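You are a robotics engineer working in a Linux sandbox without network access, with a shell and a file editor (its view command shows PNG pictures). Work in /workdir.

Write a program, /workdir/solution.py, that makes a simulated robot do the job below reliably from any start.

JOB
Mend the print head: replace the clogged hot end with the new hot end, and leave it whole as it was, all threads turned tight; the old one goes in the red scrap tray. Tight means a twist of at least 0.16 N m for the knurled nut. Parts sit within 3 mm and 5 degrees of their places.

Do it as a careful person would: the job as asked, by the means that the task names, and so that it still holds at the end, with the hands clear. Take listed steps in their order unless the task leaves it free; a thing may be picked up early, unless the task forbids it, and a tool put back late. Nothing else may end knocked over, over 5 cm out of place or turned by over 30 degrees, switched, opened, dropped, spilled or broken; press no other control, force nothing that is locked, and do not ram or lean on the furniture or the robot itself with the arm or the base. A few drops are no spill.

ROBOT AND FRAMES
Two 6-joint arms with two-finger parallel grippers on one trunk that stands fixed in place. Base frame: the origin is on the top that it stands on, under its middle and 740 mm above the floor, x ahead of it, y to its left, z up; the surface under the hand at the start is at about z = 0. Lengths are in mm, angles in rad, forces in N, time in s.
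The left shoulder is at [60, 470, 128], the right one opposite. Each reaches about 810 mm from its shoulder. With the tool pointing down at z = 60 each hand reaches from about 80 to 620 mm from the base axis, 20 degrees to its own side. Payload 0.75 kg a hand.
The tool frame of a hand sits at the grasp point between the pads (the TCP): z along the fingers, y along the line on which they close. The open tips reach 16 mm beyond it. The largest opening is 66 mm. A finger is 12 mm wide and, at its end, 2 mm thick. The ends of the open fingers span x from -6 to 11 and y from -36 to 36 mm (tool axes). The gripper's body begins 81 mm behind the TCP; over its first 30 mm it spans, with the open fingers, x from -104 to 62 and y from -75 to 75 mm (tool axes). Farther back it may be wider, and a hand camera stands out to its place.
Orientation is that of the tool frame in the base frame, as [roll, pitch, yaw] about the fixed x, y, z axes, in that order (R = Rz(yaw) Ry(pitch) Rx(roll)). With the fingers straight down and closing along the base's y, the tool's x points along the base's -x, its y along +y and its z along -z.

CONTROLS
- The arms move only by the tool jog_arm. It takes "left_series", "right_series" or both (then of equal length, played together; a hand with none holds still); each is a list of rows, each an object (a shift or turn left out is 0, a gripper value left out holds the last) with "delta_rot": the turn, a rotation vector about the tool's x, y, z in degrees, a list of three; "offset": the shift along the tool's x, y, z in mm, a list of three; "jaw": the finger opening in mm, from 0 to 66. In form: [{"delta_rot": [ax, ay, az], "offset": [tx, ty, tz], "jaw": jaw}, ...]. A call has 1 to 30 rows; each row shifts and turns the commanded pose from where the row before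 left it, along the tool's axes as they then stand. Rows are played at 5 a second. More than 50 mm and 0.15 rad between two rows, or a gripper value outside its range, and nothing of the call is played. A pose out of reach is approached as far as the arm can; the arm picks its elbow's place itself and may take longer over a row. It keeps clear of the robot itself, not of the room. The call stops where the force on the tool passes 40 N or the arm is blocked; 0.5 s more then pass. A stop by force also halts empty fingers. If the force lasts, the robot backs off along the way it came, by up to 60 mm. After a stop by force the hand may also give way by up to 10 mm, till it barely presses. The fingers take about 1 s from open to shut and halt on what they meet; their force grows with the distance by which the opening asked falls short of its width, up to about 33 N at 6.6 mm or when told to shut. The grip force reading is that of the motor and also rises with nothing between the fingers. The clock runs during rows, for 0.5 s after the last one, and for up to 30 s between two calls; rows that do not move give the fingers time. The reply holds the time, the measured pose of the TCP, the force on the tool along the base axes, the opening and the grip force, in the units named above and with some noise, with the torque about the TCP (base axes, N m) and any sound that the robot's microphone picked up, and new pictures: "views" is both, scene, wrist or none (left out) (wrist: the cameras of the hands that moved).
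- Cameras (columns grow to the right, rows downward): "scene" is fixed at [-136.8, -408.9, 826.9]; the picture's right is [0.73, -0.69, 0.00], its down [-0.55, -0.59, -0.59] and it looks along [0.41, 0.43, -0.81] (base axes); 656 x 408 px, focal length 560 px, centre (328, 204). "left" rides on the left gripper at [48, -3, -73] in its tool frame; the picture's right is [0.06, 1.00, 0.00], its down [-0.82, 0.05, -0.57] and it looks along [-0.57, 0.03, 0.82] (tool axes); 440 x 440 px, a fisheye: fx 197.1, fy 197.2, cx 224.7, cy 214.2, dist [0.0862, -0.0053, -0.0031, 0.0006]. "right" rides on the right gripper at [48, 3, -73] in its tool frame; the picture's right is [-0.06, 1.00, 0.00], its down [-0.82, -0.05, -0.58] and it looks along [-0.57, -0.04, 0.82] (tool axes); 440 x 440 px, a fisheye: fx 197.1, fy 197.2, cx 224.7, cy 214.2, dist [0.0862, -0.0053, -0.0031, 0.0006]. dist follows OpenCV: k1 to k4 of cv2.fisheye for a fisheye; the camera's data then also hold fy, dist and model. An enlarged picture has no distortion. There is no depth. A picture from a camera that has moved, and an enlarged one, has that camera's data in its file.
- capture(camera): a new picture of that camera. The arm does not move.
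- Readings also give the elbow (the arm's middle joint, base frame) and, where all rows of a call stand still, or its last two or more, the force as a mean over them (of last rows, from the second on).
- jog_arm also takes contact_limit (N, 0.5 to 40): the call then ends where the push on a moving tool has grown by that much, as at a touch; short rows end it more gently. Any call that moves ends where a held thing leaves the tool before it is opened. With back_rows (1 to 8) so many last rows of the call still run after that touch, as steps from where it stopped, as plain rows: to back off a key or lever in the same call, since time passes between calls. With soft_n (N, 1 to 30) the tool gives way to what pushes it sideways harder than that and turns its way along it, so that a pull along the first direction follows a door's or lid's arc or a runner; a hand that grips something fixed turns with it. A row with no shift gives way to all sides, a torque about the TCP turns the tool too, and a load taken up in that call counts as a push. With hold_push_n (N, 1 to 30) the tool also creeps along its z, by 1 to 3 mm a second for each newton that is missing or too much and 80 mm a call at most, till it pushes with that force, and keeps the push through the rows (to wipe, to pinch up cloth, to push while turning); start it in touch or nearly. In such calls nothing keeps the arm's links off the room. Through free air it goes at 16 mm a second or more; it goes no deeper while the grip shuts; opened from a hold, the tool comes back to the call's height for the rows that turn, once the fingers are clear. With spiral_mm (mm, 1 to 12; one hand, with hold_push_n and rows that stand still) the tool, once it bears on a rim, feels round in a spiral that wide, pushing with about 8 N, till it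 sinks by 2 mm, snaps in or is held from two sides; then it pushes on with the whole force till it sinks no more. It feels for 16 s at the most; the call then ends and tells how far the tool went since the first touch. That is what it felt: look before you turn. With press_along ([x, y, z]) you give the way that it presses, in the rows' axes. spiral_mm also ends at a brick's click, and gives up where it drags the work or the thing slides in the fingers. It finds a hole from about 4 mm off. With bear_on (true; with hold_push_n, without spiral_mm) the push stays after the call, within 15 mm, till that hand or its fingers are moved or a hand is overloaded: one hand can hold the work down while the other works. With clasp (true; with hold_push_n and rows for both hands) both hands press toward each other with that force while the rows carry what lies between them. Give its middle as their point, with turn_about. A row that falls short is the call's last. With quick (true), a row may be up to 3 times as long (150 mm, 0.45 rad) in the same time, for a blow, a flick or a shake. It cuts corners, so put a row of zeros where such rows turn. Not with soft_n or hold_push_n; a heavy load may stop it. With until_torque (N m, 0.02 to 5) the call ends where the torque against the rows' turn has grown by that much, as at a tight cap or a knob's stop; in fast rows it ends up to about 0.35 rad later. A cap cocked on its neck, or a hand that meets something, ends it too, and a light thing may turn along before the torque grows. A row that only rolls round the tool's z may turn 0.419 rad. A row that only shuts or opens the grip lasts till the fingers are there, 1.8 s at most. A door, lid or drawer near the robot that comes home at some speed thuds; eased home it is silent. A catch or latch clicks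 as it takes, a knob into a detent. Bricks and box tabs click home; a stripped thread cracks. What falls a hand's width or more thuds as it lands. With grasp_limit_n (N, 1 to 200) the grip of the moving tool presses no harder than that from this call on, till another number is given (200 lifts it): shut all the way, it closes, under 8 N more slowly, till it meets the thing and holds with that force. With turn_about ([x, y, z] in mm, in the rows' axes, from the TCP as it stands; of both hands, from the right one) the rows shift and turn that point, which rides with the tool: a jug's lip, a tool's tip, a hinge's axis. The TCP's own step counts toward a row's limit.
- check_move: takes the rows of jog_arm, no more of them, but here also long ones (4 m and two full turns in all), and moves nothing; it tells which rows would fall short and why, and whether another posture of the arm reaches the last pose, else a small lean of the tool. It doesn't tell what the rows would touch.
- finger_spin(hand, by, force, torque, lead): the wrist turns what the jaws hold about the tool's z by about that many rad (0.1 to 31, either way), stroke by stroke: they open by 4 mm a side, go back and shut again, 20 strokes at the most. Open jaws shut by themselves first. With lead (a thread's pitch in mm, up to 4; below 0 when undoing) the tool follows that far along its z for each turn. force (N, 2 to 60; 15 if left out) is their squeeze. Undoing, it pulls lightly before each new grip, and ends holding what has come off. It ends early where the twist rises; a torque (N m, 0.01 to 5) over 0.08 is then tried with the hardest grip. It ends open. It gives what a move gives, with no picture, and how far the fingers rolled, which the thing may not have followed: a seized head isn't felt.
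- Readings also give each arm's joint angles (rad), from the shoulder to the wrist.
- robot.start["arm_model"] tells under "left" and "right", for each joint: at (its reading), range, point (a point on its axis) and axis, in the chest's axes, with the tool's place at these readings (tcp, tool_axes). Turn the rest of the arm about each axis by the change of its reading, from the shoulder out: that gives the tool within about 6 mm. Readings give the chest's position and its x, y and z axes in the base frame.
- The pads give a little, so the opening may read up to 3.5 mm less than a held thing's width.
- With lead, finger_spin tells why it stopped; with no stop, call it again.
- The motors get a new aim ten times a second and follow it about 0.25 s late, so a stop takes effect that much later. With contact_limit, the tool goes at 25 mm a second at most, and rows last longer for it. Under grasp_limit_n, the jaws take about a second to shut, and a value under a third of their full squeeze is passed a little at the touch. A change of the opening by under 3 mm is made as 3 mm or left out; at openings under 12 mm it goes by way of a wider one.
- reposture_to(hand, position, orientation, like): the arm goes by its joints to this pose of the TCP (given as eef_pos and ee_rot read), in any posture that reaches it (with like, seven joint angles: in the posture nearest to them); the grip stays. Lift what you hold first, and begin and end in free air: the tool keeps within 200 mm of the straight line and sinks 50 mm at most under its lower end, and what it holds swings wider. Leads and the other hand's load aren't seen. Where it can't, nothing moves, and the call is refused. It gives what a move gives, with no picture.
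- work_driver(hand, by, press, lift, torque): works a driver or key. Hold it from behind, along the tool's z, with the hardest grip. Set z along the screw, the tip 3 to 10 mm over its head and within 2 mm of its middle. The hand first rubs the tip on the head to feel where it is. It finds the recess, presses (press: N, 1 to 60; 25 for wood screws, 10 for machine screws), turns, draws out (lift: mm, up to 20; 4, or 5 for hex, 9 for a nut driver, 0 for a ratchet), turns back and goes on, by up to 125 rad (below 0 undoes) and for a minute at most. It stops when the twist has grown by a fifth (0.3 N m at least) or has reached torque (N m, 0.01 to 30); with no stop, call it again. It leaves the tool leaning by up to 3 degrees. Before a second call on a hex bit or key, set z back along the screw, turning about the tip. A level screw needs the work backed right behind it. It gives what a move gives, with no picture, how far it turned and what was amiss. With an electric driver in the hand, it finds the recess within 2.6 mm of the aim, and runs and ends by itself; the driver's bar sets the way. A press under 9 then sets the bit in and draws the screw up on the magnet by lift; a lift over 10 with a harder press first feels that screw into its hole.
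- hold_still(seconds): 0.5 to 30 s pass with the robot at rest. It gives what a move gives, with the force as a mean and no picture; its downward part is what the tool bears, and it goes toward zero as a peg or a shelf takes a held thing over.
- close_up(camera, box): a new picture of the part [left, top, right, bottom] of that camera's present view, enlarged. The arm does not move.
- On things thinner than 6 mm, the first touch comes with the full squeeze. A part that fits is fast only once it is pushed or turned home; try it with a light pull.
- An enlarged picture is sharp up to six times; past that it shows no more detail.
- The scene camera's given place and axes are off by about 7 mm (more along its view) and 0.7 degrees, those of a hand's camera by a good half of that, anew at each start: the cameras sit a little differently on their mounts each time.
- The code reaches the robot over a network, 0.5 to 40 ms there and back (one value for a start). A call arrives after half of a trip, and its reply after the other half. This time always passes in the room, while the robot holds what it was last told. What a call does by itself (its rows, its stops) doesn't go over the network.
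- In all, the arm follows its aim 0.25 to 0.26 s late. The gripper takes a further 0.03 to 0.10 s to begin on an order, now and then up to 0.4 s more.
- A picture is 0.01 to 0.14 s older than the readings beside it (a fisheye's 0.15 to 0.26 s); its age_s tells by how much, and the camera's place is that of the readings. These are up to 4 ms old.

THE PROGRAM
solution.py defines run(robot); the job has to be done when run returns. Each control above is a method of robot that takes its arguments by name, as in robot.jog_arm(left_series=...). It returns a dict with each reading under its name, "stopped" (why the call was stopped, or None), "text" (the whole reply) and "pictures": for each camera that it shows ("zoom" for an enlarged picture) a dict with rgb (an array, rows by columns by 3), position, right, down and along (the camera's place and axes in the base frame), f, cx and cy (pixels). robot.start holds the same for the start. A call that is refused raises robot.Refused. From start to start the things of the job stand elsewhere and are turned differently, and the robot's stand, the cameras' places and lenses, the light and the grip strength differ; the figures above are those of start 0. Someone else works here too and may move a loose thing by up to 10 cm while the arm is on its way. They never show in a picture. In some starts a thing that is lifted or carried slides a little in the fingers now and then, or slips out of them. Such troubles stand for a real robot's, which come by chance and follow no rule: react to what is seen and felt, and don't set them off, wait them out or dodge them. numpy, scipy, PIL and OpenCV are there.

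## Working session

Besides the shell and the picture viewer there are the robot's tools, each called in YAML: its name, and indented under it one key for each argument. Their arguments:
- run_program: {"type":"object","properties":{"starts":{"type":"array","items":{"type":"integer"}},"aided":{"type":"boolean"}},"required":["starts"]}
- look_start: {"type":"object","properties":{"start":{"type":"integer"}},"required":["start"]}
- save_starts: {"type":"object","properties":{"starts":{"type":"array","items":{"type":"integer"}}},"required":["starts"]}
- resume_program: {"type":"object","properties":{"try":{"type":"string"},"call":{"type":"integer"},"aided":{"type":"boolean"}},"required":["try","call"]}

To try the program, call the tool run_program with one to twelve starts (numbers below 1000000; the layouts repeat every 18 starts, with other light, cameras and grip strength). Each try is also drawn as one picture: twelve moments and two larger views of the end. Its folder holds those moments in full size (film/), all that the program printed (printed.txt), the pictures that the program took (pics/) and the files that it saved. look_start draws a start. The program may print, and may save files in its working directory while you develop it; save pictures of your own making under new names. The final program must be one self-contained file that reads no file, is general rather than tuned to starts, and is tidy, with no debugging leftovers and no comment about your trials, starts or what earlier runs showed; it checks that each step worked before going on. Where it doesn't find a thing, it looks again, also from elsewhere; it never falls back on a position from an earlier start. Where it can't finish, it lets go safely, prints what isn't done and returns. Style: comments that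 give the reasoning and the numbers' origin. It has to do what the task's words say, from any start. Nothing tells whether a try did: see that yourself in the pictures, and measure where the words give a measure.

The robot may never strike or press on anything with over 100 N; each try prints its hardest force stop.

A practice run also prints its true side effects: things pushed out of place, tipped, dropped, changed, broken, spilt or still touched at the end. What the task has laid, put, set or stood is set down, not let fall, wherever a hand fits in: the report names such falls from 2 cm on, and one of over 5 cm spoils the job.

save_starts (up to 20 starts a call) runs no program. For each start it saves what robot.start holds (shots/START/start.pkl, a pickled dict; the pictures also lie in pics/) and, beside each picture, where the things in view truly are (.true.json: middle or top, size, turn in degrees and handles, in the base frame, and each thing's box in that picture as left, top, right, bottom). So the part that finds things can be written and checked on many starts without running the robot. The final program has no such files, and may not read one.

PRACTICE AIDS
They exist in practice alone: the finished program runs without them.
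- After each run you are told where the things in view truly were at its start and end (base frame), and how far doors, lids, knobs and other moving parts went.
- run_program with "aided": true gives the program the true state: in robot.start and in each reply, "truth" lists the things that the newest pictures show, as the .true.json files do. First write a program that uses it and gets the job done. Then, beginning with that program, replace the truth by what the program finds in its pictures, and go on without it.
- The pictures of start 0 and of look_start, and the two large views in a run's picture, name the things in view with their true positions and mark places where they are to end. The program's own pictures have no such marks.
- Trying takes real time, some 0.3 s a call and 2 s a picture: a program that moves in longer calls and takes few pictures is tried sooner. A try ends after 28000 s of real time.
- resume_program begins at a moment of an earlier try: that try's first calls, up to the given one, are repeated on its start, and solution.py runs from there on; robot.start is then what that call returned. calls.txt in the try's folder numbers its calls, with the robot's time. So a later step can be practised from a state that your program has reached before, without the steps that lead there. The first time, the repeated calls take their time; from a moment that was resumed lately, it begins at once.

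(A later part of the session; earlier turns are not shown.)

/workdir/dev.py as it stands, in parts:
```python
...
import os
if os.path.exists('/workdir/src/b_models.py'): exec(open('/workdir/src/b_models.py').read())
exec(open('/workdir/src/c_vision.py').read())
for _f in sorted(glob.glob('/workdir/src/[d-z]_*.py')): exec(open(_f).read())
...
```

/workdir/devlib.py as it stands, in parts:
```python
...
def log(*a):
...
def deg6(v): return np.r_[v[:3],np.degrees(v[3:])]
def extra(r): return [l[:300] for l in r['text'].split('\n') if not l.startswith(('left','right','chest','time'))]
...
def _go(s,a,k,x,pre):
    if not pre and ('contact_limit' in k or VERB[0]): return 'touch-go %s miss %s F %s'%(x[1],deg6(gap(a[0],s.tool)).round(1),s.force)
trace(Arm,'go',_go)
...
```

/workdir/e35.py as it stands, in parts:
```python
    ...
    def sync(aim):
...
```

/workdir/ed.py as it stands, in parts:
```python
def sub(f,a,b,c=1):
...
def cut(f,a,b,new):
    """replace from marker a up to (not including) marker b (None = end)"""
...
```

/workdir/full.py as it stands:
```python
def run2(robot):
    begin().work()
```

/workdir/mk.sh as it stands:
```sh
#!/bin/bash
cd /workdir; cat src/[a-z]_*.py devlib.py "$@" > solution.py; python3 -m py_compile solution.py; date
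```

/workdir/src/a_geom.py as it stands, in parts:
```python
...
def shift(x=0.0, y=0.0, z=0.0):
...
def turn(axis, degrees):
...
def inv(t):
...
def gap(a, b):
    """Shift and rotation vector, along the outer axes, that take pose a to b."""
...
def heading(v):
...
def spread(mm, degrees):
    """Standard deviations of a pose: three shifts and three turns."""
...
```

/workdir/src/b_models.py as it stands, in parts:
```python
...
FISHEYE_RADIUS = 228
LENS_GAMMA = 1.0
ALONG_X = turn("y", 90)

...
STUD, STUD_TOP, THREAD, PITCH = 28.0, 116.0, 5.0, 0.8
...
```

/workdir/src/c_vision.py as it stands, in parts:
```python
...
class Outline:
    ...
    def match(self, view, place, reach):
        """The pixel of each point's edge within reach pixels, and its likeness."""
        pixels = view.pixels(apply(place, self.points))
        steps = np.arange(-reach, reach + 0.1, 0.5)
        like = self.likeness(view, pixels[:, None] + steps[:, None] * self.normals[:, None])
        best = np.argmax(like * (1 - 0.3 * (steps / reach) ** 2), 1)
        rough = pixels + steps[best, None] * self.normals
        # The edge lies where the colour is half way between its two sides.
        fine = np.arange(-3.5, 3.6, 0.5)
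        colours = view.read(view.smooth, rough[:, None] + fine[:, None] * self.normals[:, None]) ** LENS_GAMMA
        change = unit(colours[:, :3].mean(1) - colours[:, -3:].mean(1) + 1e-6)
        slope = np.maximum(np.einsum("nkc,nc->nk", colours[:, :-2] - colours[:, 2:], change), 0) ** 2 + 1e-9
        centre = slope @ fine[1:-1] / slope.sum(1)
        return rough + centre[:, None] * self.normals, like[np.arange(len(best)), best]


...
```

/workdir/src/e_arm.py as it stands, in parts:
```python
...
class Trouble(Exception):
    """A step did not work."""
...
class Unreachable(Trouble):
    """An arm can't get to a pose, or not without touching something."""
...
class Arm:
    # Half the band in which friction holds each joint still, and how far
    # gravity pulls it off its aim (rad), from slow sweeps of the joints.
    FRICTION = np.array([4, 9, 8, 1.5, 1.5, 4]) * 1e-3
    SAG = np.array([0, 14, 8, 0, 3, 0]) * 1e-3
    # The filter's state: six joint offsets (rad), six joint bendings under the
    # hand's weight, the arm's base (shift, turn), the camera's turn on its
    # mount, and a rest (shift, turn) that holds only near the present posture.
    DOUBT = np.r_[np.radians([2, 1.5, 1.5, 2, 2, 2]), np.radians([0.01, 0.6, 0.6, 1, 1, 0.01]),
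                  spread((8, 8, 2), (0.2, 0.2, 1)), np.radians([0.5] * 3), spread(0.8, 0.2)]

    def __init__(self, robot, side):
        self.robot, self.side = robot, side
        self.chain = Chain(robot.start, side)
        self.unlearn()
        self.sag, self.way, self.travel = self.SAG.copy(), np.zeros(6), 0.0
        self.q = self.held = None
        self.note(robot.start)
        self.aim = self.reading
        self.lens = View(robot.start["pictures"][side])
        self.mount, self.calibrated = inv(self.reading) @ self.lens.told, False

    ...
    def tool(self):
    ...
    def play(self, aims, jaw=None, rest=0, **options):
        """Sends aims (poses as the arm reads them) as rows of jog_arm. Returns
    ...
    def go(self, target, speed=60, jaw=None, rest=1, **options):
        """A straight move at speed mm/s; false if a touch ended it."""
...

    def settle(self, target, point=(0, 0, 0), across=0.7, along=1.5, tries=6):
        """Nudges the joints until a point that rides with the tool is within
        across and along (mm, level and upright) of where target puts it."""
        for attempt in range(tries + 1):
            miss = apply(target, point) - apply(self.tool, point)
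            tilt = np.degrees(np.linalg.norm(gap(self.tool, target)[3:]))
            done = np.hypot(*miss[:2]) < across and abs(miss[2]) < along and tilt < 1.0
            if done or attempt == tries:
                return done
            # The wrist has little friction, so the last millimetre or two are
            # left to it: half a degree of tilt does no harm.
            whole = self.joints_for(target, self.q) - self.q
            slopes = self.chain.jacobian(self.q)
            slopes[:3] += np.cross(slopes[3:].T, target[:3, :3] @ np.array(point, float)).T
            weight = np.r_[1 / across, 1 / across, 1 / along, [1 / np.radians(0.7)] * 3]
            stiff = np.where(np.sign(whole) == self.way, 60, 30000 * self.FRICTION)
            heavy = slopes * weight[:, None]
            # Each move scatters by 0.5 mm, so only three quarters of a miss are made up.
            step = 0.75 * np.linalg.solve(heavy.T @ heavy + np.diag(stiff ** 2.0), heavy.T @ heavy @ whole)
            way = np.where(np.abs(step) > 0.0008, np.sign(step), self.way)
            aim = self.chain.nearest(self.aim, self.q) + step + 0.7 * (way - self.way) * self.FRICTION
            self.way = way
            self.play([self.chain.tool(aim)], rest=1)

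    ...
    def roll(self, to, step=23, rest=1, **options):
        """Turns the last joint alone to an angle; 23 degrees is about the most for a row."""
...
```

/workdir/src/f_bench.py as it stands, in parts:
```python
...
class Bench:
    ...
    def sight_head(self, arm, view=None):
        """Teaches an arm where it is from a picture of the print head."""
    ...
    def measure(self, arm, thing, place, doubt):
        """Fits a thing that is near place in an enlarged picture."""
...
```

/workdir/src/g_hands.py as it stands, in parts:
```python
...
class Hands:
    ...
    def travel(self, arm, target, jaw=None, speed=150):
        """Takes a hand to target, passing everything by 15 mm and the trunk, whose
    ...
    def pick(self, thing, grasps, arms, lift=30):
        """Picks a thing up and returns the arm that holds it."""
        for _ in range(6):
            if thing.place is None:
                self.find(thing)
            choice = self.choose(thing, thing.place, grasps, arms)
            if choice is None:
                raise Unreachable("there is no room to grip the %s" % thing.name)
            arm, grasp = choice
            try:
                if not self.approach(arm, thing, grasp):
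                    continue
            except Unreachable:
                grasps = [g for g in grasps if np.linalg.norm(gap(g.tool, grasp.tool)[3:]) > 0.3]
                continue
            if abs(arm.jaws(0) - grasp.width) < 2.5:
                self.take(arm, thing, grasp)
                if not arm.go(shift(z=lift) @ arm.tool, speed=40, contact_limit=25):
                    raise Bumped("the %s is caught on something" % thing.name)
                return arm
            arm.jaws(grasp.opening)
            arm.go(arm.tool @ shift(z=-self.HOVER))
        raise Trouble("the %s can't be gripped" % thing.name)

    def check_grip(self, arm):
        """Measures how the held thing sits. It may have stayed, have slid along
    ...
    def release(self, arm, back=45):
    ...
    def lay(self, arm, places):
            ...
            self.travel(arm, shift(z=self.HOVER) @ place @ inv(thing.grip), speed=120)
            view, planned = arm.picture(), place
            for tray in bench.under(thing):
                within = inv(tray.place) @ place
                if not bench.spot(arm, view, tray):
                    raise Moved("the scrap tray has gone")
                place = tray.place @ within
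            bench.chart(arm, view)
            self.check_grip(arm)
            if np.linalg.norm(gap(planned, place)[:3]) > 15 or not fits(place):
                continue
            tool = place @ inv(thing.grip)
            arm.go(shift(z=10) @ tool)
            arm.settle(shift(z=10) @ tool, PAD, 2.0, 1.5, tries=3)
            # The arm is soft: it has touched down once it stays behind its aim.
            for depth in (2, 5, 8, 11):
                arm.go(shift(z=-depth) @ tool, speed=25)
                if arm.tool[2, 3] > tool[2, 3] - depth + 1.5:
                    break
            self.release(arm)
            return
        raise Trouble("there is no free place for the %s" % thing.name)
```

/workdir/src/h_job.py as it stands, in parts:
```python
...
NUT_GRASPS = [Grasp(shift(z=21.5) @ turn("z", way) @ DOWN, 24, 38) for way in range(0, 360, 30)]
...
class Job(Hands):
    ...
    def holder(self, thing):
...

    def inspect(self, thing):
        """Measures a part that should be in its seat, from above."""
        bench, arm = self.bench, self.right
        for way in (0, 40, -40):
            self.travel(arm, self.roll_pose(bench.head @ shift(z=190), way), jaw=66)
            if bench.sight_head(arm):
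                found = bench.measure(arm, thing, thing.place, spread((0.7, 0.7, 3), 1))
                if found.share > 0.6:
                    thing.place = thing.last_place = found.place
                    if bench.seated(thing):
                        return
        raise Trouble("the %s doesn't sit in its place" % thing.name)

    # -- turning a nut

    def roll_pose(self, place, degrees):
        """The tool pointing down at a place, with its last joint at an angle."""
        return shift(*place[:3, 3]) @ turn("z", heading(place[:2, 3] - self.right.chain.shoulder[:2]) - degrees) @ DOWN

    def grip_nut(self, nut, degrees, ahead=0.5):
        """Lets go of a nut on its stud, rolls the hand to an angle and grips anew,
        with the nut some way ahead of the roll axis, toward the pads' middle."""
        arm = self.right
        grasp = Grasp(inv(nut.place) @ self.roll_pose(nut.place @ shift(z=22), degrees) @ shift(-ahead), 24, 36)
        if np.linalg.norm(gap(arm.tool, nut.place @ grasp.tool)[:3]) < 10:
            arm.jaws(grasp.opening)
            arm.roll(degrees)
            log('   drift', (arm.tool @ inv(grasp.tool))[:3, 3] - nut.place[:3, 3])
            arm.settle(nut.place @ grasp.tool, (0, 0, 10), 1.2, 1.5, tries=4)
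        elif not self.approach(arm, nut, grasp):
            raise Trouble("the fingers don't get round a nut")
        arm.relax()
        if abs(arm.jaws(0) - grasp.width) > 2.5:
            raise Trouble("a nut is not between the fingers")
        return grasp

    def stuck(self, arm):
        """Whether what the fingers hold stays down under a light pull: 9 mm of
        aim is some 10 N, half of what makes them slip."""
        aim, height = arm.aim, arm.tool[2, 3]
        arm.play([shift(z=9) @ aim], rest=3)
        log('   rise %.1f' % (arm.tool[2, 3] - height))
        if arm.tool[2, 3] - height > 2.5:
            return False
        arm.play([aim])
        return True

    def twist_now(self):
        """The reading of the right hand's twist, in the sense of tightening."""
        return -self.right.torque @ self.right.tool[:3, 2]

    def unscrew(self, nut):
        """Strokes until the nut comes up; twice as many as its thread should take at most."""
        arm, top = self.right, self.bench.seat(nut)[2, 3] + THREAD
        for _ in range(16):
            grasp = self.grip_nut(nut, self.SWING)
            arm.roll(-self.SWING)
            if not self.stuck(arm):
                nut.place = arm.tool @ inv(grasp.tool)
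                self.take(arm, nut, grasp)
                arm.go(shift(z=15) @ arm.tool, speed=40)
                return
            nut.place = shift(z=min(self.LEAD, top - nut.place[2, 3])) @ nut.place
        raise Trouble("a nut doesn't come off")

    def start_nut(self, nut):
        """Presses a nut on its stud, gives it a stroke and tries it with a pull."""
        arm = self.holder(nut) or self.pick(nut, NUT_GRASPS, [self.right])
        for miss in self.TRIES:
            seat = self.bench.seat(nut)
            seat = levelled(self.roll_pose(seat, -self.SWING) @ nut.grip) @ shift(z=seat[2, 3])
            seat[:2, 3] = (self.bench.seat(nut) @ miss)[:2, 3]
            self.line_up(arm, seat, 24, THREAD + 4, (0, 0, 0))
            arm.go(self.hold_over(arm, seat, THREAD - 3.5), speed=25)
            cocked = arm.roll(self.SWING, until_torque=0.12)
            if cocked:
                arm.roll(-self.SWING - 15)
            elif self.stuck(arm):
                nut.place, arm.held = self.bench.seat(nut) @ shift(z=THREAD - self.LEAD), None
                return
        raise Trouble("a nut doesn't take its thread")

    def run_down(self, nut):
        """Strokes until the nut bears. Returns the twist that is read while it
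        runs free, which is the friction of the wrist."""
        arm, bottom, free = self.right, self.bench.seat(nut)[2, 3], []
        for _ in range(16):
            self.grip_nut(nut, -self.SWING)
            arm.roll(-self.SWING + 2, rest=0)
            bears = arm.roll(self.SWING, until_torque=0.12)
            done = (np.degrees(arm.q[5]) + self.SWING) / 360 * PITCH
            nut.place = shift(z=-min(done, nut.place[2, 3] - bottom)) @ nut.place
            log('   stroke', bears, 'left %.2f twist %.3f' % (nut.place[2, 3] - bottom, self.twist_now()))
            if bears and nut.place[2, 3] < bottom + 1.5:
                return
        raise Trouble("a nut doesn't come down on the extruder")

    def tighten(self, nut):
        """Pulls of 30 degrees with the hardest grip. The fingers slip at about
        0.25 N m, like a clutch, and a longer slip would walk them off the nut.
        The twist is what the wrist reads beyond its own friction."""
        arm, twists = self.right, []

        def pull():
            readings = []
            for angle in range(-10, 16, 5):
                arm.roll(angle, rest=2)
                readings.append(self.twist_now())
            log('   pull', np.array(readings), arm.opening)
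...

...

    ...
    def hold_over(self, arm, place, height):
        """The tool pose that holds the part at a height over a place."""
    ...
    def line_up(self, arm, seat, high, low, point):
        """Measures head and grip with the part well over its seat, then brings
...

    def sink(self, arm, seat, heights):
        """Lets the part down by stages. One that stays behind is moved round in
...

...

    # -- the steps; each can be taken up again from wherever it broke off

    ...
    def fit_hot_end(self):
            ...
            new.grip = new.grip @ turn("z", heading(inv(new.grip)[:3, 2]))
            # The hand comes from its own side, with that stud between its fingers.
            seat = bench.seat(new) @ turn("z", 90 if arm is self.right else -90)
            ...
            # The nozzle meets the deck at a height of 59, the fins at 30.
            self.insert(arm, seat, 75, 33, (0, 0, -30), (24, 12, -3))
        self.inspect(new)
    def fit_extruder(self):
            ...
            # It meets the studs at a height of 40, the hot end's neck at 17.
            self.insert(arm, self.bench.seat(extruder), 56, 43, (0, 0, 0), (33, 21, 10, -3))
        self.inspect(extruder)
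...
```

View /workdir/v/a.png

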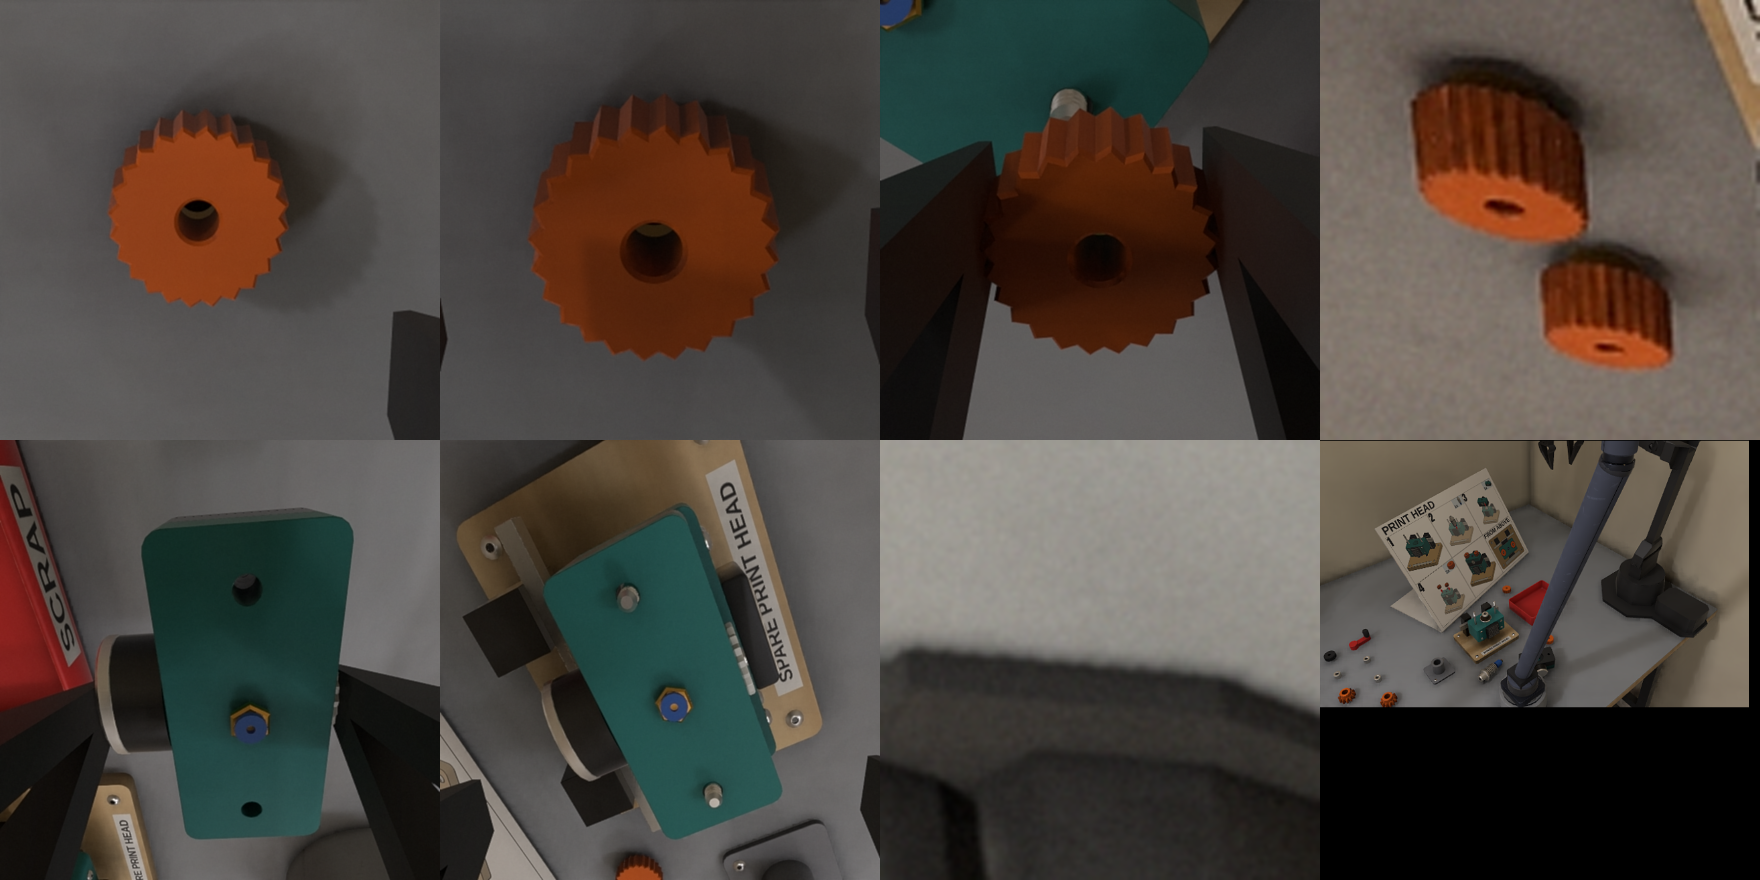

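```bash
cd /workdir; python3 - <<'E'
from ed import *
f='src/e_arm.py'
sub(f,"SAG = np.array([0, 14, 8, 0, 3, 0]) * 1e-3","SAG = np.array([0, 11, 11, 0, 0, 0]) * 1e-3")
sub(f,"        self.aim = self.reading\n        self.lens","        self.aim = self.chain.tool(self.q - self.SAG)\n        self.lens")
sub(f,'''    def settle(self, target''','''    def press(self, target):
        """A slow move that may end on something. The arm is soft, some 1.5 N for
        each mm that it stays behind; what is left over here is not its sag."""
        sag = self.sag.copy()
        self.go(target, speed=25, rest=2)
        self.sag = sag

    def settle(self, target''')
f='src/g_hands.py'
sub(f,"arm.go(shift(z=-depth) @ tool, speed=25)","arm.press(shift(z=-depth) @ tool)")
sub(f,'''            if choice is None:
                raise Unreachable("there is no room to grip''','''            if choice is None:
                thing.place = None
                raise Unreachable("there is no room to grip''')
f='src/h_job.py'
cut(f,'    def inspect(self, thing):','    # -- turning a nut','''    def inspect(self, thing):
        """Looks from above, up to three times, whether a part is right down in its seat."""
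        bench, arm, seat = self.bench, self.right, self.bench.seat(thing)
        for way in (0, 40, -40):
            self.travel(arm, self.roll_pose(bench.head @ shift(z=190), way), jaw=66)
            if bench.sight_head(arm):
                found = bench.measure(arm, thing, seat, spread((0.5, 0.5, 4), 0.3))
                if found.share > 0.6 and np.linalg.norm(gap(seat, found.place)[:3]) < 2.5:
                    thing.place = thing.last_place = seat
                    return
        thing.place = None
        raise Trouble("the %s doesn't sit in its place" % thing.name)

''')
sub(f,'''            raise Trouble("a nut is not between the fingers")''','''            nut.place, nut.last_place = None, nut.place
            raise Trouble("a nut is not between the fingers")''')
cut(f,'    def stuck(self, arm):','    def twist_now','''    def stuck(self, arm, pull):
        """Whether what the fingers hold stays down while the aim rises by pull mm.
        Friction takes up some 5 mm of that, or 9 after a push; the rest pulls with
        under 10 N, half of what makes the fingers slip."""
        aim, height = arm.aim, arm.tool[2, 3]
        arm.play([shift(z=pull) @ aim], rest=3)
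        log('   rise %.1f F %.1f' % (arm.tool[2, 3] - height, arm.force[2]))
        if arm.tool[2, 3] - height > 2.5:
            return False
        arm.play([aim])
        return True

''')
sub(f,"            if not self.stuck(arm):","            if not self.stuck(arm, 10):")
cut(f,'    def start_nut(self, nut):','    def tighten','''    def start_nut(self, nut):
        """Presses a nut on its stud, gives it a stroke and tries it with a pull.
        The stud's cone draws in a nut that is up to 2 mm off; one that is farther
        off would roll down beside it."""
        arm = self.holder(nut) or self.pick(nut, NUT_GRASPS, [self.right])
        stud = self.bench.seat(nut)

        def on_stud(seat):
            log('   off stud', (inv(seat) @ arm.tool @ nut.grip)[:3, 3])
            return np.hypot(*(inv(seat) @ arm.tool @ nut.grip)[:2, 3]) < 2

        for miss in self.TRIES:
            way = heading((self.roll_pose(stud, -self.SWING) @ nut.grip)[:3, 0])
            seat = shift(*(stud @ miss)[:3, 3]) @ turn("z", way)
            self.line_up(arm, seat, 24, THREAD + 4, (0, 0, 0))
            arm.press(self.hold_over(arm, seat, THREAD - 3.5))
            if not on_stud(seat):
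                continue
            cocked = arm.roll(self.SWING, until_torque=0.12)
            if cocked:
                arm.roll(-self.SWING - 15)
            elif on_stud(seat) and self.stuck(arm, 15):
                nut.place, arm.held = stud @ shift(z=THREAD - self.LEAD), None
                return
        raise Trouble("a nut doesn't take its thread")

    def run_down(self, nut):
        """Strokes until the nut bears: near the end of its thread, or twice in a row."""
        arm, bottom, bore = self.right, self.bench.seat(nut)[2, 3], False
        for _ in range(16):
            self.grip_nut(nut, -self.SWING)
            arm.roll(-self.SWING + 2, rest=0)
            bears = arm.roll(self.SWING, until_torque=0.12)
            done = (np.degrees(arm.q[5]) + self.SWING) / 360 * PITCH
            nut.place = shift(z=-min(done, nut.place[2, 3] - bottom)) @ nut.place
            log('   stroke', bears, 'left %.2f twist %.3f' % (nut.place[2, 3] - bottom, self.twist_now()))
            if bears and (bore or nut.place[2, 3] < bottom + 1.5):
                return
            bore = bears
        raise Trouble("a nut doesn't come down on the extruder")

''')
cut(f,'    def sink(self, arm, seat, heights):','    # -- the steps','''    def sink(self, arm, seat, low):
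        """Lets the part down in five stages and returns the height that it has got
        to. One that stays behind is moved round in a circle under the arm's push."""
        def height():
            return (arm.tool @ arm.held.grip)[2, 3] - seat[2, 3]

        for stage in np.linspace(low, -3, 6)[1:]:
            arm.press(self.hold_over(arm, seat, stage))
            log('   sink %.1f: %.1f' % (stage, height()), arm.force)
            if height() > stage + 4.5:
                circle = [shift(3 * np.cos(a), 3 * np.sin(a)) @ arm.aim for a in np.linspace(0, 2 * np.pi, 13)]
                arm.play(circle + [arm.aim], rest=3)
                if height() > stage + 4.5:
                    break
        return height()

    def insert(self, arm, seat, high, low, point):
        """A part that is held 5 degrees askew binds part way in, and would bind
        worse if pulled; from 15 mm down it is let go, and its guide sets it straight."""
        thing = arm.held
        for miss in self.TRIES:
            self.line_up(arm, seat @ miss, high, low, point)
            height = self.sink(arm, seat @ miss, low)
            if height < 15:
                if height > 1.5:
                    arm.press(self.hold_over(arm, seat @ miss, height))
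                self.release(arm, self.HOVER)
                thing.place = self.bench.seat(thing)
                return
        raise Trouble("the %s doesn't go into its seat" % thing.name)

''')
sub(f,'''            # The hand comes from its own side''','''            self.check_grip(arm)
            # The hand comes from its own side''')
sub(f,"(0, 0, -30), (24, 12, -3))","(0, 0, -30))")
sub(f,"(0, 0, 0), (33, 21, 10, -3))","(0, 0, 0))")
sub('src/c_vision.py'," ** LENS_GAMMA","")
sub('src/b_models.py',"LENS_GAMMA = 1.0\n","")
sub('devlib.py',"    if not pre and ('contact_limit' in k or VERB[0]):","    if not pre and np.linalg.norm(gap(a[0],s.tool)[:3])>7 and k.get('speed')!=25: return 'BIG miss %s F %s q %s way %s sag %s %s'%(deg6(gap(a[0],s.tool)).round(1),s.force,s.q,s.way,(s.sag*1e3).round(),extra(s.reply))\n    if not pre and ('contact_limit' in k or VERB[0]):")
E
./mk.sh full.py
```

```text
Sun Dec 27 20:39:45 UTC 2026
```

run_program:
  starts: [1,3,4,5,7,8,12,14,16]
  aided: true

```text
start 1: the program ran to its end; ended at 928 s after 624 calls; force stops 0; side effects: none; picture: runs/036_start1/film.png
truly, at the start (base frame, mm): new hot end middle [260.0, 49.0, 12.0], turned 128.0 degrees; extruder middle [248.0, -40.0, 94.0], turned -90.0 degrees; knurled nut middle [241.0, -12.0, 116.0], turned -90.0 degrees; knurled nut middle [241.0, -68.0, 116.0], turned -90.0 degrees; scrap top [256.0, -215.0, 4.0], turned -87.0 degrees; red scrap tray middle [256.0, -215.0, 16.0], turned -87.0 degrees; spacer middle [303.0, 218.0, 6.0], turned -99.0 degrees; planet gear middle [234.0, 221.0, 11.0], turned -72.0 degrees; spacer middle [372.0, 217.0, 6.0], turned -101.0 degrees; print head leaflet middle [566.0, -91.0, 133.0], turned -103.0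 degrees; crank middle [438.0, 209.0, 16.0], turned -82.0 degrees; planet gear middle [302.0, 286.0, 11.0], turned -77.0 degrees; planet gear middle [239.0, 287.0, 11.0], turned -115.0 degrees; spacer middle [371.0, 284.0, 6.0], turned -92.0 degrees; thumb nut middle [437.0, 280.0, 8.0], turned -90.0 degrees; brass bush middle [303.0, 350.0, 11.0], turned -109.0 degrees
truly, at the end (base frame, mm): new hot end middle [241.0, -40.0, 55.0], turned -118.0 degrees; extruder middle [248.0, -40.0, 94.0], turned -90.0 degrees; knurled nut middle [241.0, -12.0, 116.0], turned 127.0 degrees; knurled nut middle [241.0, -68.0, 116.0], turned 101.0 degrees; clogged hot end middle [251.0, -214.0, 16.0], turned 170.0 degrees; scrap top [256.0, -215.0, 4.0], turned -87.0 degrees; thumb nut middle [366.0, 350.0, 8.0], turned -90.0 degrees; brass bush middle [303.0, 350.0, 11.0], turned -109.0 degrees; thumb nut middle [437.0, 280.0, 8.0], turned -90.0 degrees; spacer middle [371.0, 284.0, 6.0], turned -92.0 degrees; gearbox leaflet middle [624.0, 540.0, 133.0], turned -90.0 degrees; planet gear middle [302.0, 286.0, 11.0], turned -77.0 degrees; brass bush middle [237.0, 350.0, 11.0], turned -109.0 degrees; spacer middle [372.0, 217.0, 6.0], turned -101.0 degrees; planet gear middle [239.0, 287.0, 11.0], turned -115.0 degrees; crank middle [438.0, 209.0, 16.0], turned -82.0 degrees
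trying again: the scrap tray has gone
nut tightened to 0.22 N m
nut tightened to 0.27 N m
the print head is mended

start 3: the program ran to its end; ended at 806 s after 525 calls; force stops 0; side effects: none; picture: runs/036_start3/film.png
truly, at the start (base frame, mm): new hot end middle [286.0, 130.0, 12.0], turned 145.0 degrees; extruder middle [248.0, -40.0, 94.0], turned -90.0 degrees; knurled nut middle [241.0, -12.0, 116.0], turned -90.0 degrees; knurled nut middle [241.0, -68.0, 116.0], turned -90.0 degrees; scrap top [256.0, -215.0, 4.0], turned -87.0 degrees; print head leaflet middle [460.0, -51.0, 133.0], turned -92.0 degrees; red scrap tray middle [256.0, -215.0, 16.0], turned -87.0 degrees; spacer middle [303.0, 218.0, 6.0], turned -99.0 degrees; planet gear middle [234.0, 221.0, 11.0], turned -72.0 degrees; spacer middle [372.0, 217.0, 6.0], turned -101.0 degrees; crank middle [438.0, 209.0, 16.0], turned -82.0 degrees; planet gear middle [302.0, 286.0, 11.0], turned -77.0 degrees; planet gear middle [239.0, 287.0, 11.0], turned -115.0 degrees; spacer middle [371.0, 284.0, 6.0], turned -92.0 degrees; thumb nut middle [437.0, 280.0, 8.0], turned -90.0 degrees; brass bush middle [303.0, 350.0, 11.0], turned -109.0 degrees
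truly, at the end (base frame, mm): new hot end middle [241.0, -40.0, 55.0], turned 12.0 degrees; extruder middle [248.0, -39.0, 94.0], turned -90.0 degrees; knurled nut middle [241.0, -12.0, 116.0], turned 17.0 degrees; knurled nut middle [241.0, -68.0, 116.0], turned 172.0 degrees; clogged hot end middle [259.0, -215.0, 16.0], turned 33.0 degrees; scrap top [256.0, -215.0, 4.0], turned -87.0 degrees; sun gear middle [365.0, 415.0, 24.0], turned -72.0 degrees; brass bush middle [304.0, 411.0, 11.0], turned -76.0 degrees; thumb nut middle [366.0, 350.0, 8.0], turned -90.0 degrees; thumb nut middle [430.0, 412.0, 8.0], turned -90.0 degrees; brass bush middle [303.0, 350.0, 11.0], turned -109.0 degrees; large bearing middle [235.0, 415.0, 4.0], turned -97.0 degrees; gearbox base middle [299.0, 540.0, 32.0], turned -90.0 degrees; large bearing middle [438.0, 350.0, 4.0], turned -83.0 degrees; brass bush middle [237.0, 350.0, 11.0], turned -109.0 degrees; planet gear middle [302.0, 286.0, 11.0], turned -77.0 degrees
trying again: the extruder slipped out of the fingers
nut tightened to 0.21 N m
nut tightened to 0.23 N m
the print head is mended

start 4: the program ran to its end; ended at 825 s after 558 calls; force stops 0; side effects: none; picture: runs/036_start4/film.png
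truly, at the start (base frame, mm): new hot end middle [128.0, -142.0, 12.0], turned -143.0 degrees; extruder middle [248.0, -90.0, 94.0], turned -90.0 degrees; knurled nut middle [241.0, -62.0, 116.0], turned -90.0 degrees; knurled nut middle [241.0, -118.0, 116.0], turned -90.0 degrees; scrap top [269.0, -208.0, 4.0], turned -176.0 degrees; gearbox base middle [299.0, 490.0, 32.0], turned -90.0 degrees; sun gear middle [365.0, 365.0, 24.0], turned -72.0 degrees; brass bush middle [305.0, 361.0, 11.0], turned -76.0 degrees; red scrap tray middle [269.0, -208.0, 16.0], turned -176.0 degrees; large bearing middle [235.0, 365.0, 4.0], turned -97.0 degrees; brass bush middle [303.0, 300.0, 11.0], turned -109.0 degrees; thumb nut middle [431.0, 362.0, 8.0], turned -90.0 degrees; brass bush middle [237.0, 300.0, 11.0], turned -109.0 degrees; thumb nut middle [366.0, 300.0, 8.0], turned -90.0 degrees; ring gear middle [279.0, 678.0, 14.0], turned -108.0 degrees; print head leaflet middle [501.0, -111.0, 133.0], turned -76.0 degrees
truly, at the end (base frame, mm): new hot end middle [241.0, -90.0, 55.0], turned -180.0 degrees; extruder middle [248.0, -90.0, 94.0], turned -90.0 degrees; knurled nut middle [241.0, -62.0, 116.0], turned 9.0 degrees; knurled nut middle [241.0, -118.0, 116.0], turned -47.0 degrees; clogged hot end middle [269.0, -212.0, 16.0], turned -118.0 degrees; scrap top [269.0, -208.0, 4.0], turned -176.0 degrees; thumb nut middle [431.0, 362.0, 8.0], turned -90.0 degrees; brass bush middle [305.0, 361.0, 11.0], turned -76.0 degrees; gearbox base middle [299.0, 490.0, 32.0], turned -90.0 degrees; thumb nut middle [366.0, 300.0, 8.0], turned -90.0 degrees; gearbox leaflet middle [625.0, 490.0, 133.0], turned -90.0 degrees; large bearing middle [438.0, 300.0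, 4.0], turned -83.0 degrees; large bearing middle [235.0, 365.0, 4.0], turned -97.0 degrees; brass bush middle [237.0, 300.0, 11.0], turned -109.0 degrees; spacer middle [371.0, 234.0, 6.0], turned -92.0 degrees; thumb nut middle [437.0, 230.0, 8.0], turned -90.0 degrees
nut tightened to 0.33 N m
nut tightened to 0.29 N m
the print head is mended

start 5: the program ran to its end; ended at 432 s after 266 calls; force stops 0; side effects: none; picture: runs/036_start5/film.png
truly, at the start (base frame, mm): new hot end middle [299.0, 89.0, 12.0], turned -92.0 degrees; extruder middle [198.0, -90.0, 94.0], turned -90.0 degrees; knurled nut middle [191.0, -62.0, 116.0], turned -90.0 degrees; knurled nut middle [191.0, -118.0, 116.0], turned -90.0 degrees; scrap top [206.0, -265.0, 4.0], turned -87.0 degrees; gearbox base middle [249.0, 490.0, 32.0], turned -90.0 degrees; sun gear middle [315.0, 365.0, 24.0], turned -72.0 degrees; brass bush middle [254.0, 361.0, 11.0], turned -76.0 degrees; red scrap tray middle [206.0, -265.0, 16.0], turned -87.0 degrees; thumb nut middle [380.0, 362.0, 8.0], turned -90.0 degrees; print head leaflet middle [487.0, -152.0, 133.0], turned -92.0 degrees; large bearing middle [185.0, 365.0, 4.0], turned -97.0 degrees; thumb nut middle [316.0, 300.0, 8.0], turned -90.0 degrees; brass bush middle [253.0, 300.0, 11.0], turned -109.0 degrees; gearbox leaflet middle [575.0, 490.0, 133.0], turned -90.0 degrees; large bearing middle [388.0, 300.0, 4.0], turned -83.0 degrees
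truly, at the end (base frame, mm): new hot end middle [191.0, -89.0, 55.0], turned 4.0 degrees; extruder middle [101.0, 182.0, 18.0], turned -140.0 degrees; knurled nut middle [92.0, -186.0, 8.0], turned 145.0 degrees; knurled nut middle [92.0, -122.0, 8.0], turned 112.0 degrees; clogged hot end middle [208.0, -264.0, 16.0], turned 159.0 degrees; scrap top [206.0, -265.0, 4.0], turned -87.0 degrees; sun gear middle [315.0, 365.0, 24.0], turned -72.0 degrees; thumb nut middle [380.0, 362.0, 8.0], turned -90.0 degrees; gearbox leaflet middle [575.0, 490.0, 133.0], turned -90.0 degrees; brass bush middle [254.0, 361.0, 11.0], turned -76.0 degrees; gearbox base middle [249.0, 490.0, 32.0], turned -90.0 degrees; thumb nut middle [316.0, 300.0, 8.0], turned -90.0 degrees; large bearing middle [388.0, 300.0, 4.0], turned -83.0 degrees; brass bush middle [253.0, 300.0, 11.0], turned -109.0 degrees; large bearing middle [185.0, 365.0, 4.0], turned -97.0 degrees; spacer middle [321.0, 234.0, 6.0], turned -92.0 degrees
trying again: there is no room to grip the extruder
trying again: there is no room to grip the extruder
trying again: there is no room to grip the extruder
trying again: there is no room to grip the extruder
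not done: put the extruder back; screw on the first nut; screw on the second nut; check the print head

start 7: the program ran to its end; ended at 859 s after 583 calls; force stops 0; side effects: none; picture: runs/036_start7/film.png
truly, at the start (base frame, mm): new hot end middle [137.0, 69.0, 12.0], turned 72.0 degrees; extruder middle [248.0, -90.0, 94.0], turned -90.0 degrees; knurled nut middle [241.0, -62.0, 116.0], turned -90.0 degrees; knurled nut middle [241.0, -118.0, 116.0], turned -90.0 degrees; scrap top [256.0, -265.0, 4.0], turned -87.0 degrees; sun gear middle [365.0, 365.0, 24.0], turned -72.0 degrees; gearbox base middle [299.0, 490.0, 32.0], turned -90.0 degrees; thumb nut middle [431.0, 362.0, 8.0], turned -90.0 degrees; gearbox leaflet middle [625.0, 490.0, 133.0], turned -90.0 degrees; brass bush middle [305.0, 361.0, 11.0], turned -76.0 degrees; red scrap tray middle [256.0, -265.0, 16.0], turned -87.0 degrees; thumb nut middle [366.0, 300.0, 8.0], turned -90.0 degrees; large bearing middle [438.0, 300.0, 4.0], turned -83.0 degrees; brass bush middle [303.0, 300.0, 11.0], turned -109.0 degrees; large bearing middle [235.0, 365.0, 4.0], turned -97.0 degrees; top bridge middle [436.0, 680.0, 4.0], turned -70.0 degrees
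truly, at the end (base frame, mm): new hot end middle [241.0, -90.0, 55.0], turned 9.0 degrees; extruder middle [248.0, -90.0, 94.0], turned -90.0 degrees; knurled nut middle [241.0, -62.0, 116.0], turned 20.0 degrees; knurled nut middle [241.0, -118.0, 116.0], turned 19.0 degrees; clogged hot end middle [254.0, -262.0, 16.0], turned 151.0 degrees; scrap top [256.0, -265.0, 4.0], turned -87.0 degrees; sun gear middle [365.0, 365.0, 24.0], turned -72.0 degrees; brass bush middle [305.0, 361.0, 11.0], turned -76.0 degrees; thumb nut middle [431.0, 362.0, 8.0], turned -90.0 degrees; gearbox base middle [299.0, 490.0, 32.0], turned -90.0 degrees; thumb nut middle [366.0, 300.0, 8.0], turned -90.0 degrees; brass bush middle [303.0, 300.0, 11.0], turned -109.0 degrees; large bearing middle [438.0, 300.0, 4.0], turned -83.0 degrees; large bearing middle [235.0, 365.0, 4.0], turned -97.0 degrees; gearbox leaflet middle [625.0, 490.0, 133.0], turned -90.0 degrees; brass bush middle [237.0, 300.0, 11.0], turned -109.0 degrees
trying again: there is no room to grip the new hot end
nut tightened to 0.29 N m
nut tightened to 0.32 N m
the print head is mended

start 8: the program ran to its end; ended at 889 s after 601 calls; force stops 0; side effects: none; picture: runs/036_start8/film.png
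truly, at the start (base frame, mm): new hot end middle [95.0, 92.0, 12.0], turned -8.0 degrees; extruder middle [198.0, -40.0, 94.0], turned -90.0 degrees; knurled nut middle [191.0, -12.0, 116.0], turned -90.0 degrees; knurled nut middle [191.0, -68.0, 116.0], turned -90.0 degrees; scrap top [206.0, -215.0, 4.0], turned -87.0 degrees; print head leaflet middle [399.0, -151.0, 133.0], turned -89.0 degrees; gearbox leaflet middle [575.0, 540.0, 133.0], turned -90.0 degrees; thumb nut middle [381.0, 412.0, 8.0], turned -90.0 degrees; sun gear middle [315.0, 415.0, 24.0], turned -72.0 degrees; large bearing middle [388.0, 350.0, 4.0], turned -83.0 degrees; red scrap tray middle [206.0, -215.0, 16.0], turned -87.0 degrees; thumb nut middle [316.0, 350.0, 8.0], turned -90.0 degrees; brass bush middle [255.0, 411.0, 11.0], turned -76.0 degrees; gearbox base middle [249.0, 540.0, 32.0], turned -90.0 degrees; brass bush middle [253.0, 350.0, 11.0], turned -109.0 degrees; thumb nut middle [387.0, 280.0, 8.0], turned -90.0 degrees
truly, at the end (base frame, mm): new hot end middle [191.0, -40.0, 55.0], turned 1.0 degrees; extruder middle [198.0, -40.0, 94.0], turned -90.0 degrees; knurled nut middle [191.0, -12.0, 116.0], turned 119.0 degrees; knurled nut middle [191.0, -68.0, 116.0], turned 108.0 degrees; clogged hot end middle [201.0, -213.0, 16.0], turned 170.0 degrees; scrap top [206.0, -215.0, 4.0], turned -87.0 degrees; thumb nut middle [381.0, 412.0, 8.0], turned -90.0 degrees; sun gear middle [315.0, 415.0, 24.0], turned -72.0 degrees; gearbox leaflet middle [575.0, 540.0, 133.0], turned -90.0 degrees; large bearing middle [388.0, 350.0, 4.0], turned -83.0 degrees; brass bush middle [255.0, 411.0, 11.0], turned -76.0 degrees; thumb nut middle [387.0, 280.0, 8.0], turned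 -90.0 degrees; spacer middle [321.0, 284.0, 6.0], turned -92.0 degrees; print head leaflet middle [399.0, -151.0, 133.0], turned -89.0 degrees; gearbox base middle [249.0, 540.0, 32.0], turned -90.0 degrees; planet gear middle [252.0, 286.0, 11.0], turned -77.0 degrees
nut tightened to 0.23 N m
nut tightened to 0.24 N m
the print head is mended

start 12: the program ran to its end; ended at 524 s after 273 calls; force stops 0; side effects: none; picture: runs/036_start12/film.png
truly, at the start (base frame, mm): new hot end middle [377.0, -56.0, 12.0], turned -122.0 degrees; extruder middle [248.0, -90.0, 94.0], turned -90.0 degrees; knurled nut middle [241.0, -62.0, 116.0], turned -90.0 degrees; knurled nut middle [241.0, -118.0, 116.0], turned -90.0 degrees; scrap top [256.0, -265.0, 4.0], turned -87.0 degrees; red scrap tray middle [256.0, -265.0, 16.0], turned -87.0 degrees; sun gear middle [365.0, 365.0, 24.0], turned -72.0 degrees; gearbox base middle [299.0, 490.0, 32.0], turned -90.0 degrees; thumb nut middle [431.0, 362.0, 8.0], turned -90.0 degrees; gearbox leaflet middle [625.0, 490.0, 133.0], turned -90.0 degrees; brass bush middle [305.0, 361.0, 11.0], turned -76.0 degrees; thumb nut middle [366.0, 300.0, 8.0], turned -90.0 degrees; large bearing middle [438.0, 300.0, 4.0], turned -83.0 degrees; print head leaflet middle [535.0, -129.0, 133.0], turned -92.0 degrees; brass bush middle [303.0, 300.0, 11.0], turned -109.0 degrees; large bearing middle [235.0, 365.0, 4.0], turned -97.0 degrees
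truly, at the end (base frame, mm): new hot end middle [377.0, -56.0, 12.0], turned -122.0 degrees; extruder middle [128.0, -92.0, 18.0], turned -90.0 degrees; knurled nut middle [149.0, -200.0, 8.0], turned 145.0 degrees; knurled nut middle [155.0, 14.0, 8.0], turned -176.0 degrees; clogged hot end middle [263.0, -263.0, 16.0], turned 15.0 degrees; scrap top [256.0, -265.0, 4.0], turned -87.0 degrees; sun gear middle [365.0, 365.0, 24.0], turned -72.0 degrees; thumb nut middle [431.0, 362.0, 8.0], turned -90.0 degrees; gearbox base middle [299.0, 490.0, 32.0], turned -90.0 degrees; thumb nut middle [366.0, 300.0, 8.0], turned -90.0 degrees; brass bush middle [303.0, 300.0, 11.0], turned -109.0 degrees; large bearing middle [438.0, 300.0, 4.0], turned -83.0 degrees; large bearing middle [235.0, 365.0, 4.0], turned -97.0 degrees; brass bush middle [237.0, 300.0, 11.0], turned -109.0 degrees; gearbox leaflet middle [625.0, 490.0, 133.0], turned -90.0 degrees; spacer middle [371.0, 234.0, 6.0], turned -92.0 degrees
trying again: there is no room to grip the new hot end
trying again: there is no room to grip the new hot end
trying again: there is no room to grip the new hot end
trying again: there is no room to grip the new hot end
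not done: fit the new hot end; put the extruder back; screw on the first nut; screw on the second nut; check the print head

start 14: the program ran to its end; ended at 824 s after 542 calls; force stops 0; side effects: none; picture: runs/036_start14/film.png
truly, at the start (base frame, mm): new hot end middle [263.0, 144.0, 12.0], turned -126.0 degrees; extruder middle [198.0, -40.0, 94.0], turned -90.0 degrees; knurled nut middle [191.0, -12.0, 116.0], turned -90.0 degrees; knurled nut middle [191.0, -68.0, 116.0], turned -90.0 degrees; scrap top [214.0, -161.0, 4.0], turned 3.0 degrees; print head leaflet middle [416.0, -71.0, 133.0], turned -90.0 degrees; red scrap tray middle [214.0, -161.0, 16.0], turned 3.0 degrees; spacer middle [253.0, 218.0, 6.0], turned -99.0 degrees; spacer middle [322.0, 217.0, 6.0], turned -101.0 degrees; crank middle [388.0, 209.0, 16.0], turned -82.0 degrees; planet gear middle [184.0, 221.0, 11.0], turned -72.0 degrees; planet gear middle [252.0, 286.0, 11.0], turned -77.0 degrees; spacer middle [321.0, 284.0, 6.0], turned -92.0 degrees; planet gear middle [189.0, 287.0, 11.0], turned -115.0 degrees; thumb nut middle [387.0, 280.0, 8.0], turned -90.0 degrees; brass bush middle [253.0, 350.0, 11.0], turned -109.0 degrees
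truly, at the end (base frame, mm): new hot end middle [191.0, -40.0, 55.0], turned -1.0 degrees; extruder middle [198.0, -40.0, 94.0], turned -90.0 degrees; knurled nut middle [191.0, -12.0, 116.0], turned -6.0 degrees; knurled nut middle [191.0, -68.0, 116.0], turned 110.0 degrees; clogged hot end middle [216.0, -160.0, 16.0], turned 60.0 degrees; scrap top [214.0, -161.0, 4.0], turned 3.0 degrees; sun gear middle [315.0, 415.0, 24.0], turned -72.0 degrees; thumb nut middle [316.0, 350.0, 8.0], turned -90.0 degrees; large bearing middle [388.0, 350.0, 4.0], turned -83.0 degrees; gearbox leaflet middle [574.0, 540.0, 133.0], turned -90.0 degrees; brass bush middle [254.0, 411.0, 11.0], turned -76.0 degrees; brass bush middle [253.0, 350.0, 11.0], turned -109.0 degrees; thumb nut middle [387.0, 280.0, 8.0], turned -90.0 degrees; spacer middle [321.0, 284.0, 6.0], turned -92.0 degrees; gearbox base middle [249.0, 540.0, 32.0], turned -90.0 degrees; planet gear middle [252.0, 286.0, 11.0], turned -77.0 degrees
nut tightened to 0.23 N m
nut tightened to 0.25 N m
the print head is mended

start 16: the program ran to its end; ended at 901 s after 597 calls; force stops 0; side effects: none; picture: runs/036_start16/film.png
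truly, at the start (base frame, mm): new hot end middle [320.0, -92.0, 17.0], turned -89.0 degrees; extruder middle [248.0, -90.0, 94.0], turned -90.0 degrees; knurled nut middle [241.0, -62.0, 116.0], turned -90.0 degrees; knurled nut middle [241.0, -118.0, 116.0], turned -90.0 degrees; scrap top [256.0, -265.0, 4.0], turned -87.0 degrees; sun gear middle [365.0, 365.0, 24.0], turned -72.0 degrees; gearbox base middle [299.0, 490.0, 32.0], turned -90.0 degrees; gearbox leaflet middle [625.0, 490.0, 133.0], turned -90.0 degrees; thumb nut middle [430.0, 362.0, 8.0], turned -90.0 degrees; red scrap tray middle [256.0, -265.0, 16.0], turned -87.0 degrees; brass bush middle [304.0, 361.0, 11.0], turned -76.0 degrees; print head leaflet middle [469.0, -189.0, 133.0], turned -93.0 degrees; thumb nut middle [366.0, 300.0, 8.0], turned -90.0 degrees; large bearing middle [438.0, 300.0, 4.0], turned -83.0 degrees; brass bush middle [303.0, 300.0, 11.0], turned -109.0 degrees; large bearing middle [235.0, 365.0, 4.0], turned -97.0 degrees
truly, at the end (base frame, mm): extruder middle [248.0, -90.0, 94.0], turned -90.0 degrees; knurled nut middle [241.0, -62.0, 116.0], turned -2.0 degrees; knurled nut middle [241.0, -118.0, 116.0], turned 21.0 degrees; clogged hot end middle [251.0, -263.0, 16.0], turned 170.0 degrees; scrap top [256.0, -265.0, 4.0], turned -87.0 degrees; brass bush middle [304.0, 361.0, 11.0], turned -76.0 degrees; thumb nut middle [430.0, 362.0, 8.0], turned -90.0 degrees; gearbox base middle [299.0, 490.0, 32.0], turned -90.0 degrees; thumb nut middle [366.0, 300.0, 8.0], turned -90.0 degrees; print head leaflet middle [469.0, -189.0, 133.0], turned -93.0 degrees; brass bush middle [303.0, 300.0, 11.0], turned -109.0 degrees; large bearing middle [235.0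, 365.0, 4.0], turned -97.0 degrees; large bearing middle [438.0, 300.0, 4.0], turned -83.0 degrees; gearbox leaflet middle [625.0, 490.0, 133.0], turned -90.0 degrees; brass bush middle [237.0, 300.0, 11.0], turned -109.0 degrees; red scrap tray middle [256.0, -265.0, 16.0], turned -87.0 degrees
trying again: there is no room to grip the new hot end
nut tightened to 0.28 N m
nut tightened to 0.27 N m
the print head is mended
```

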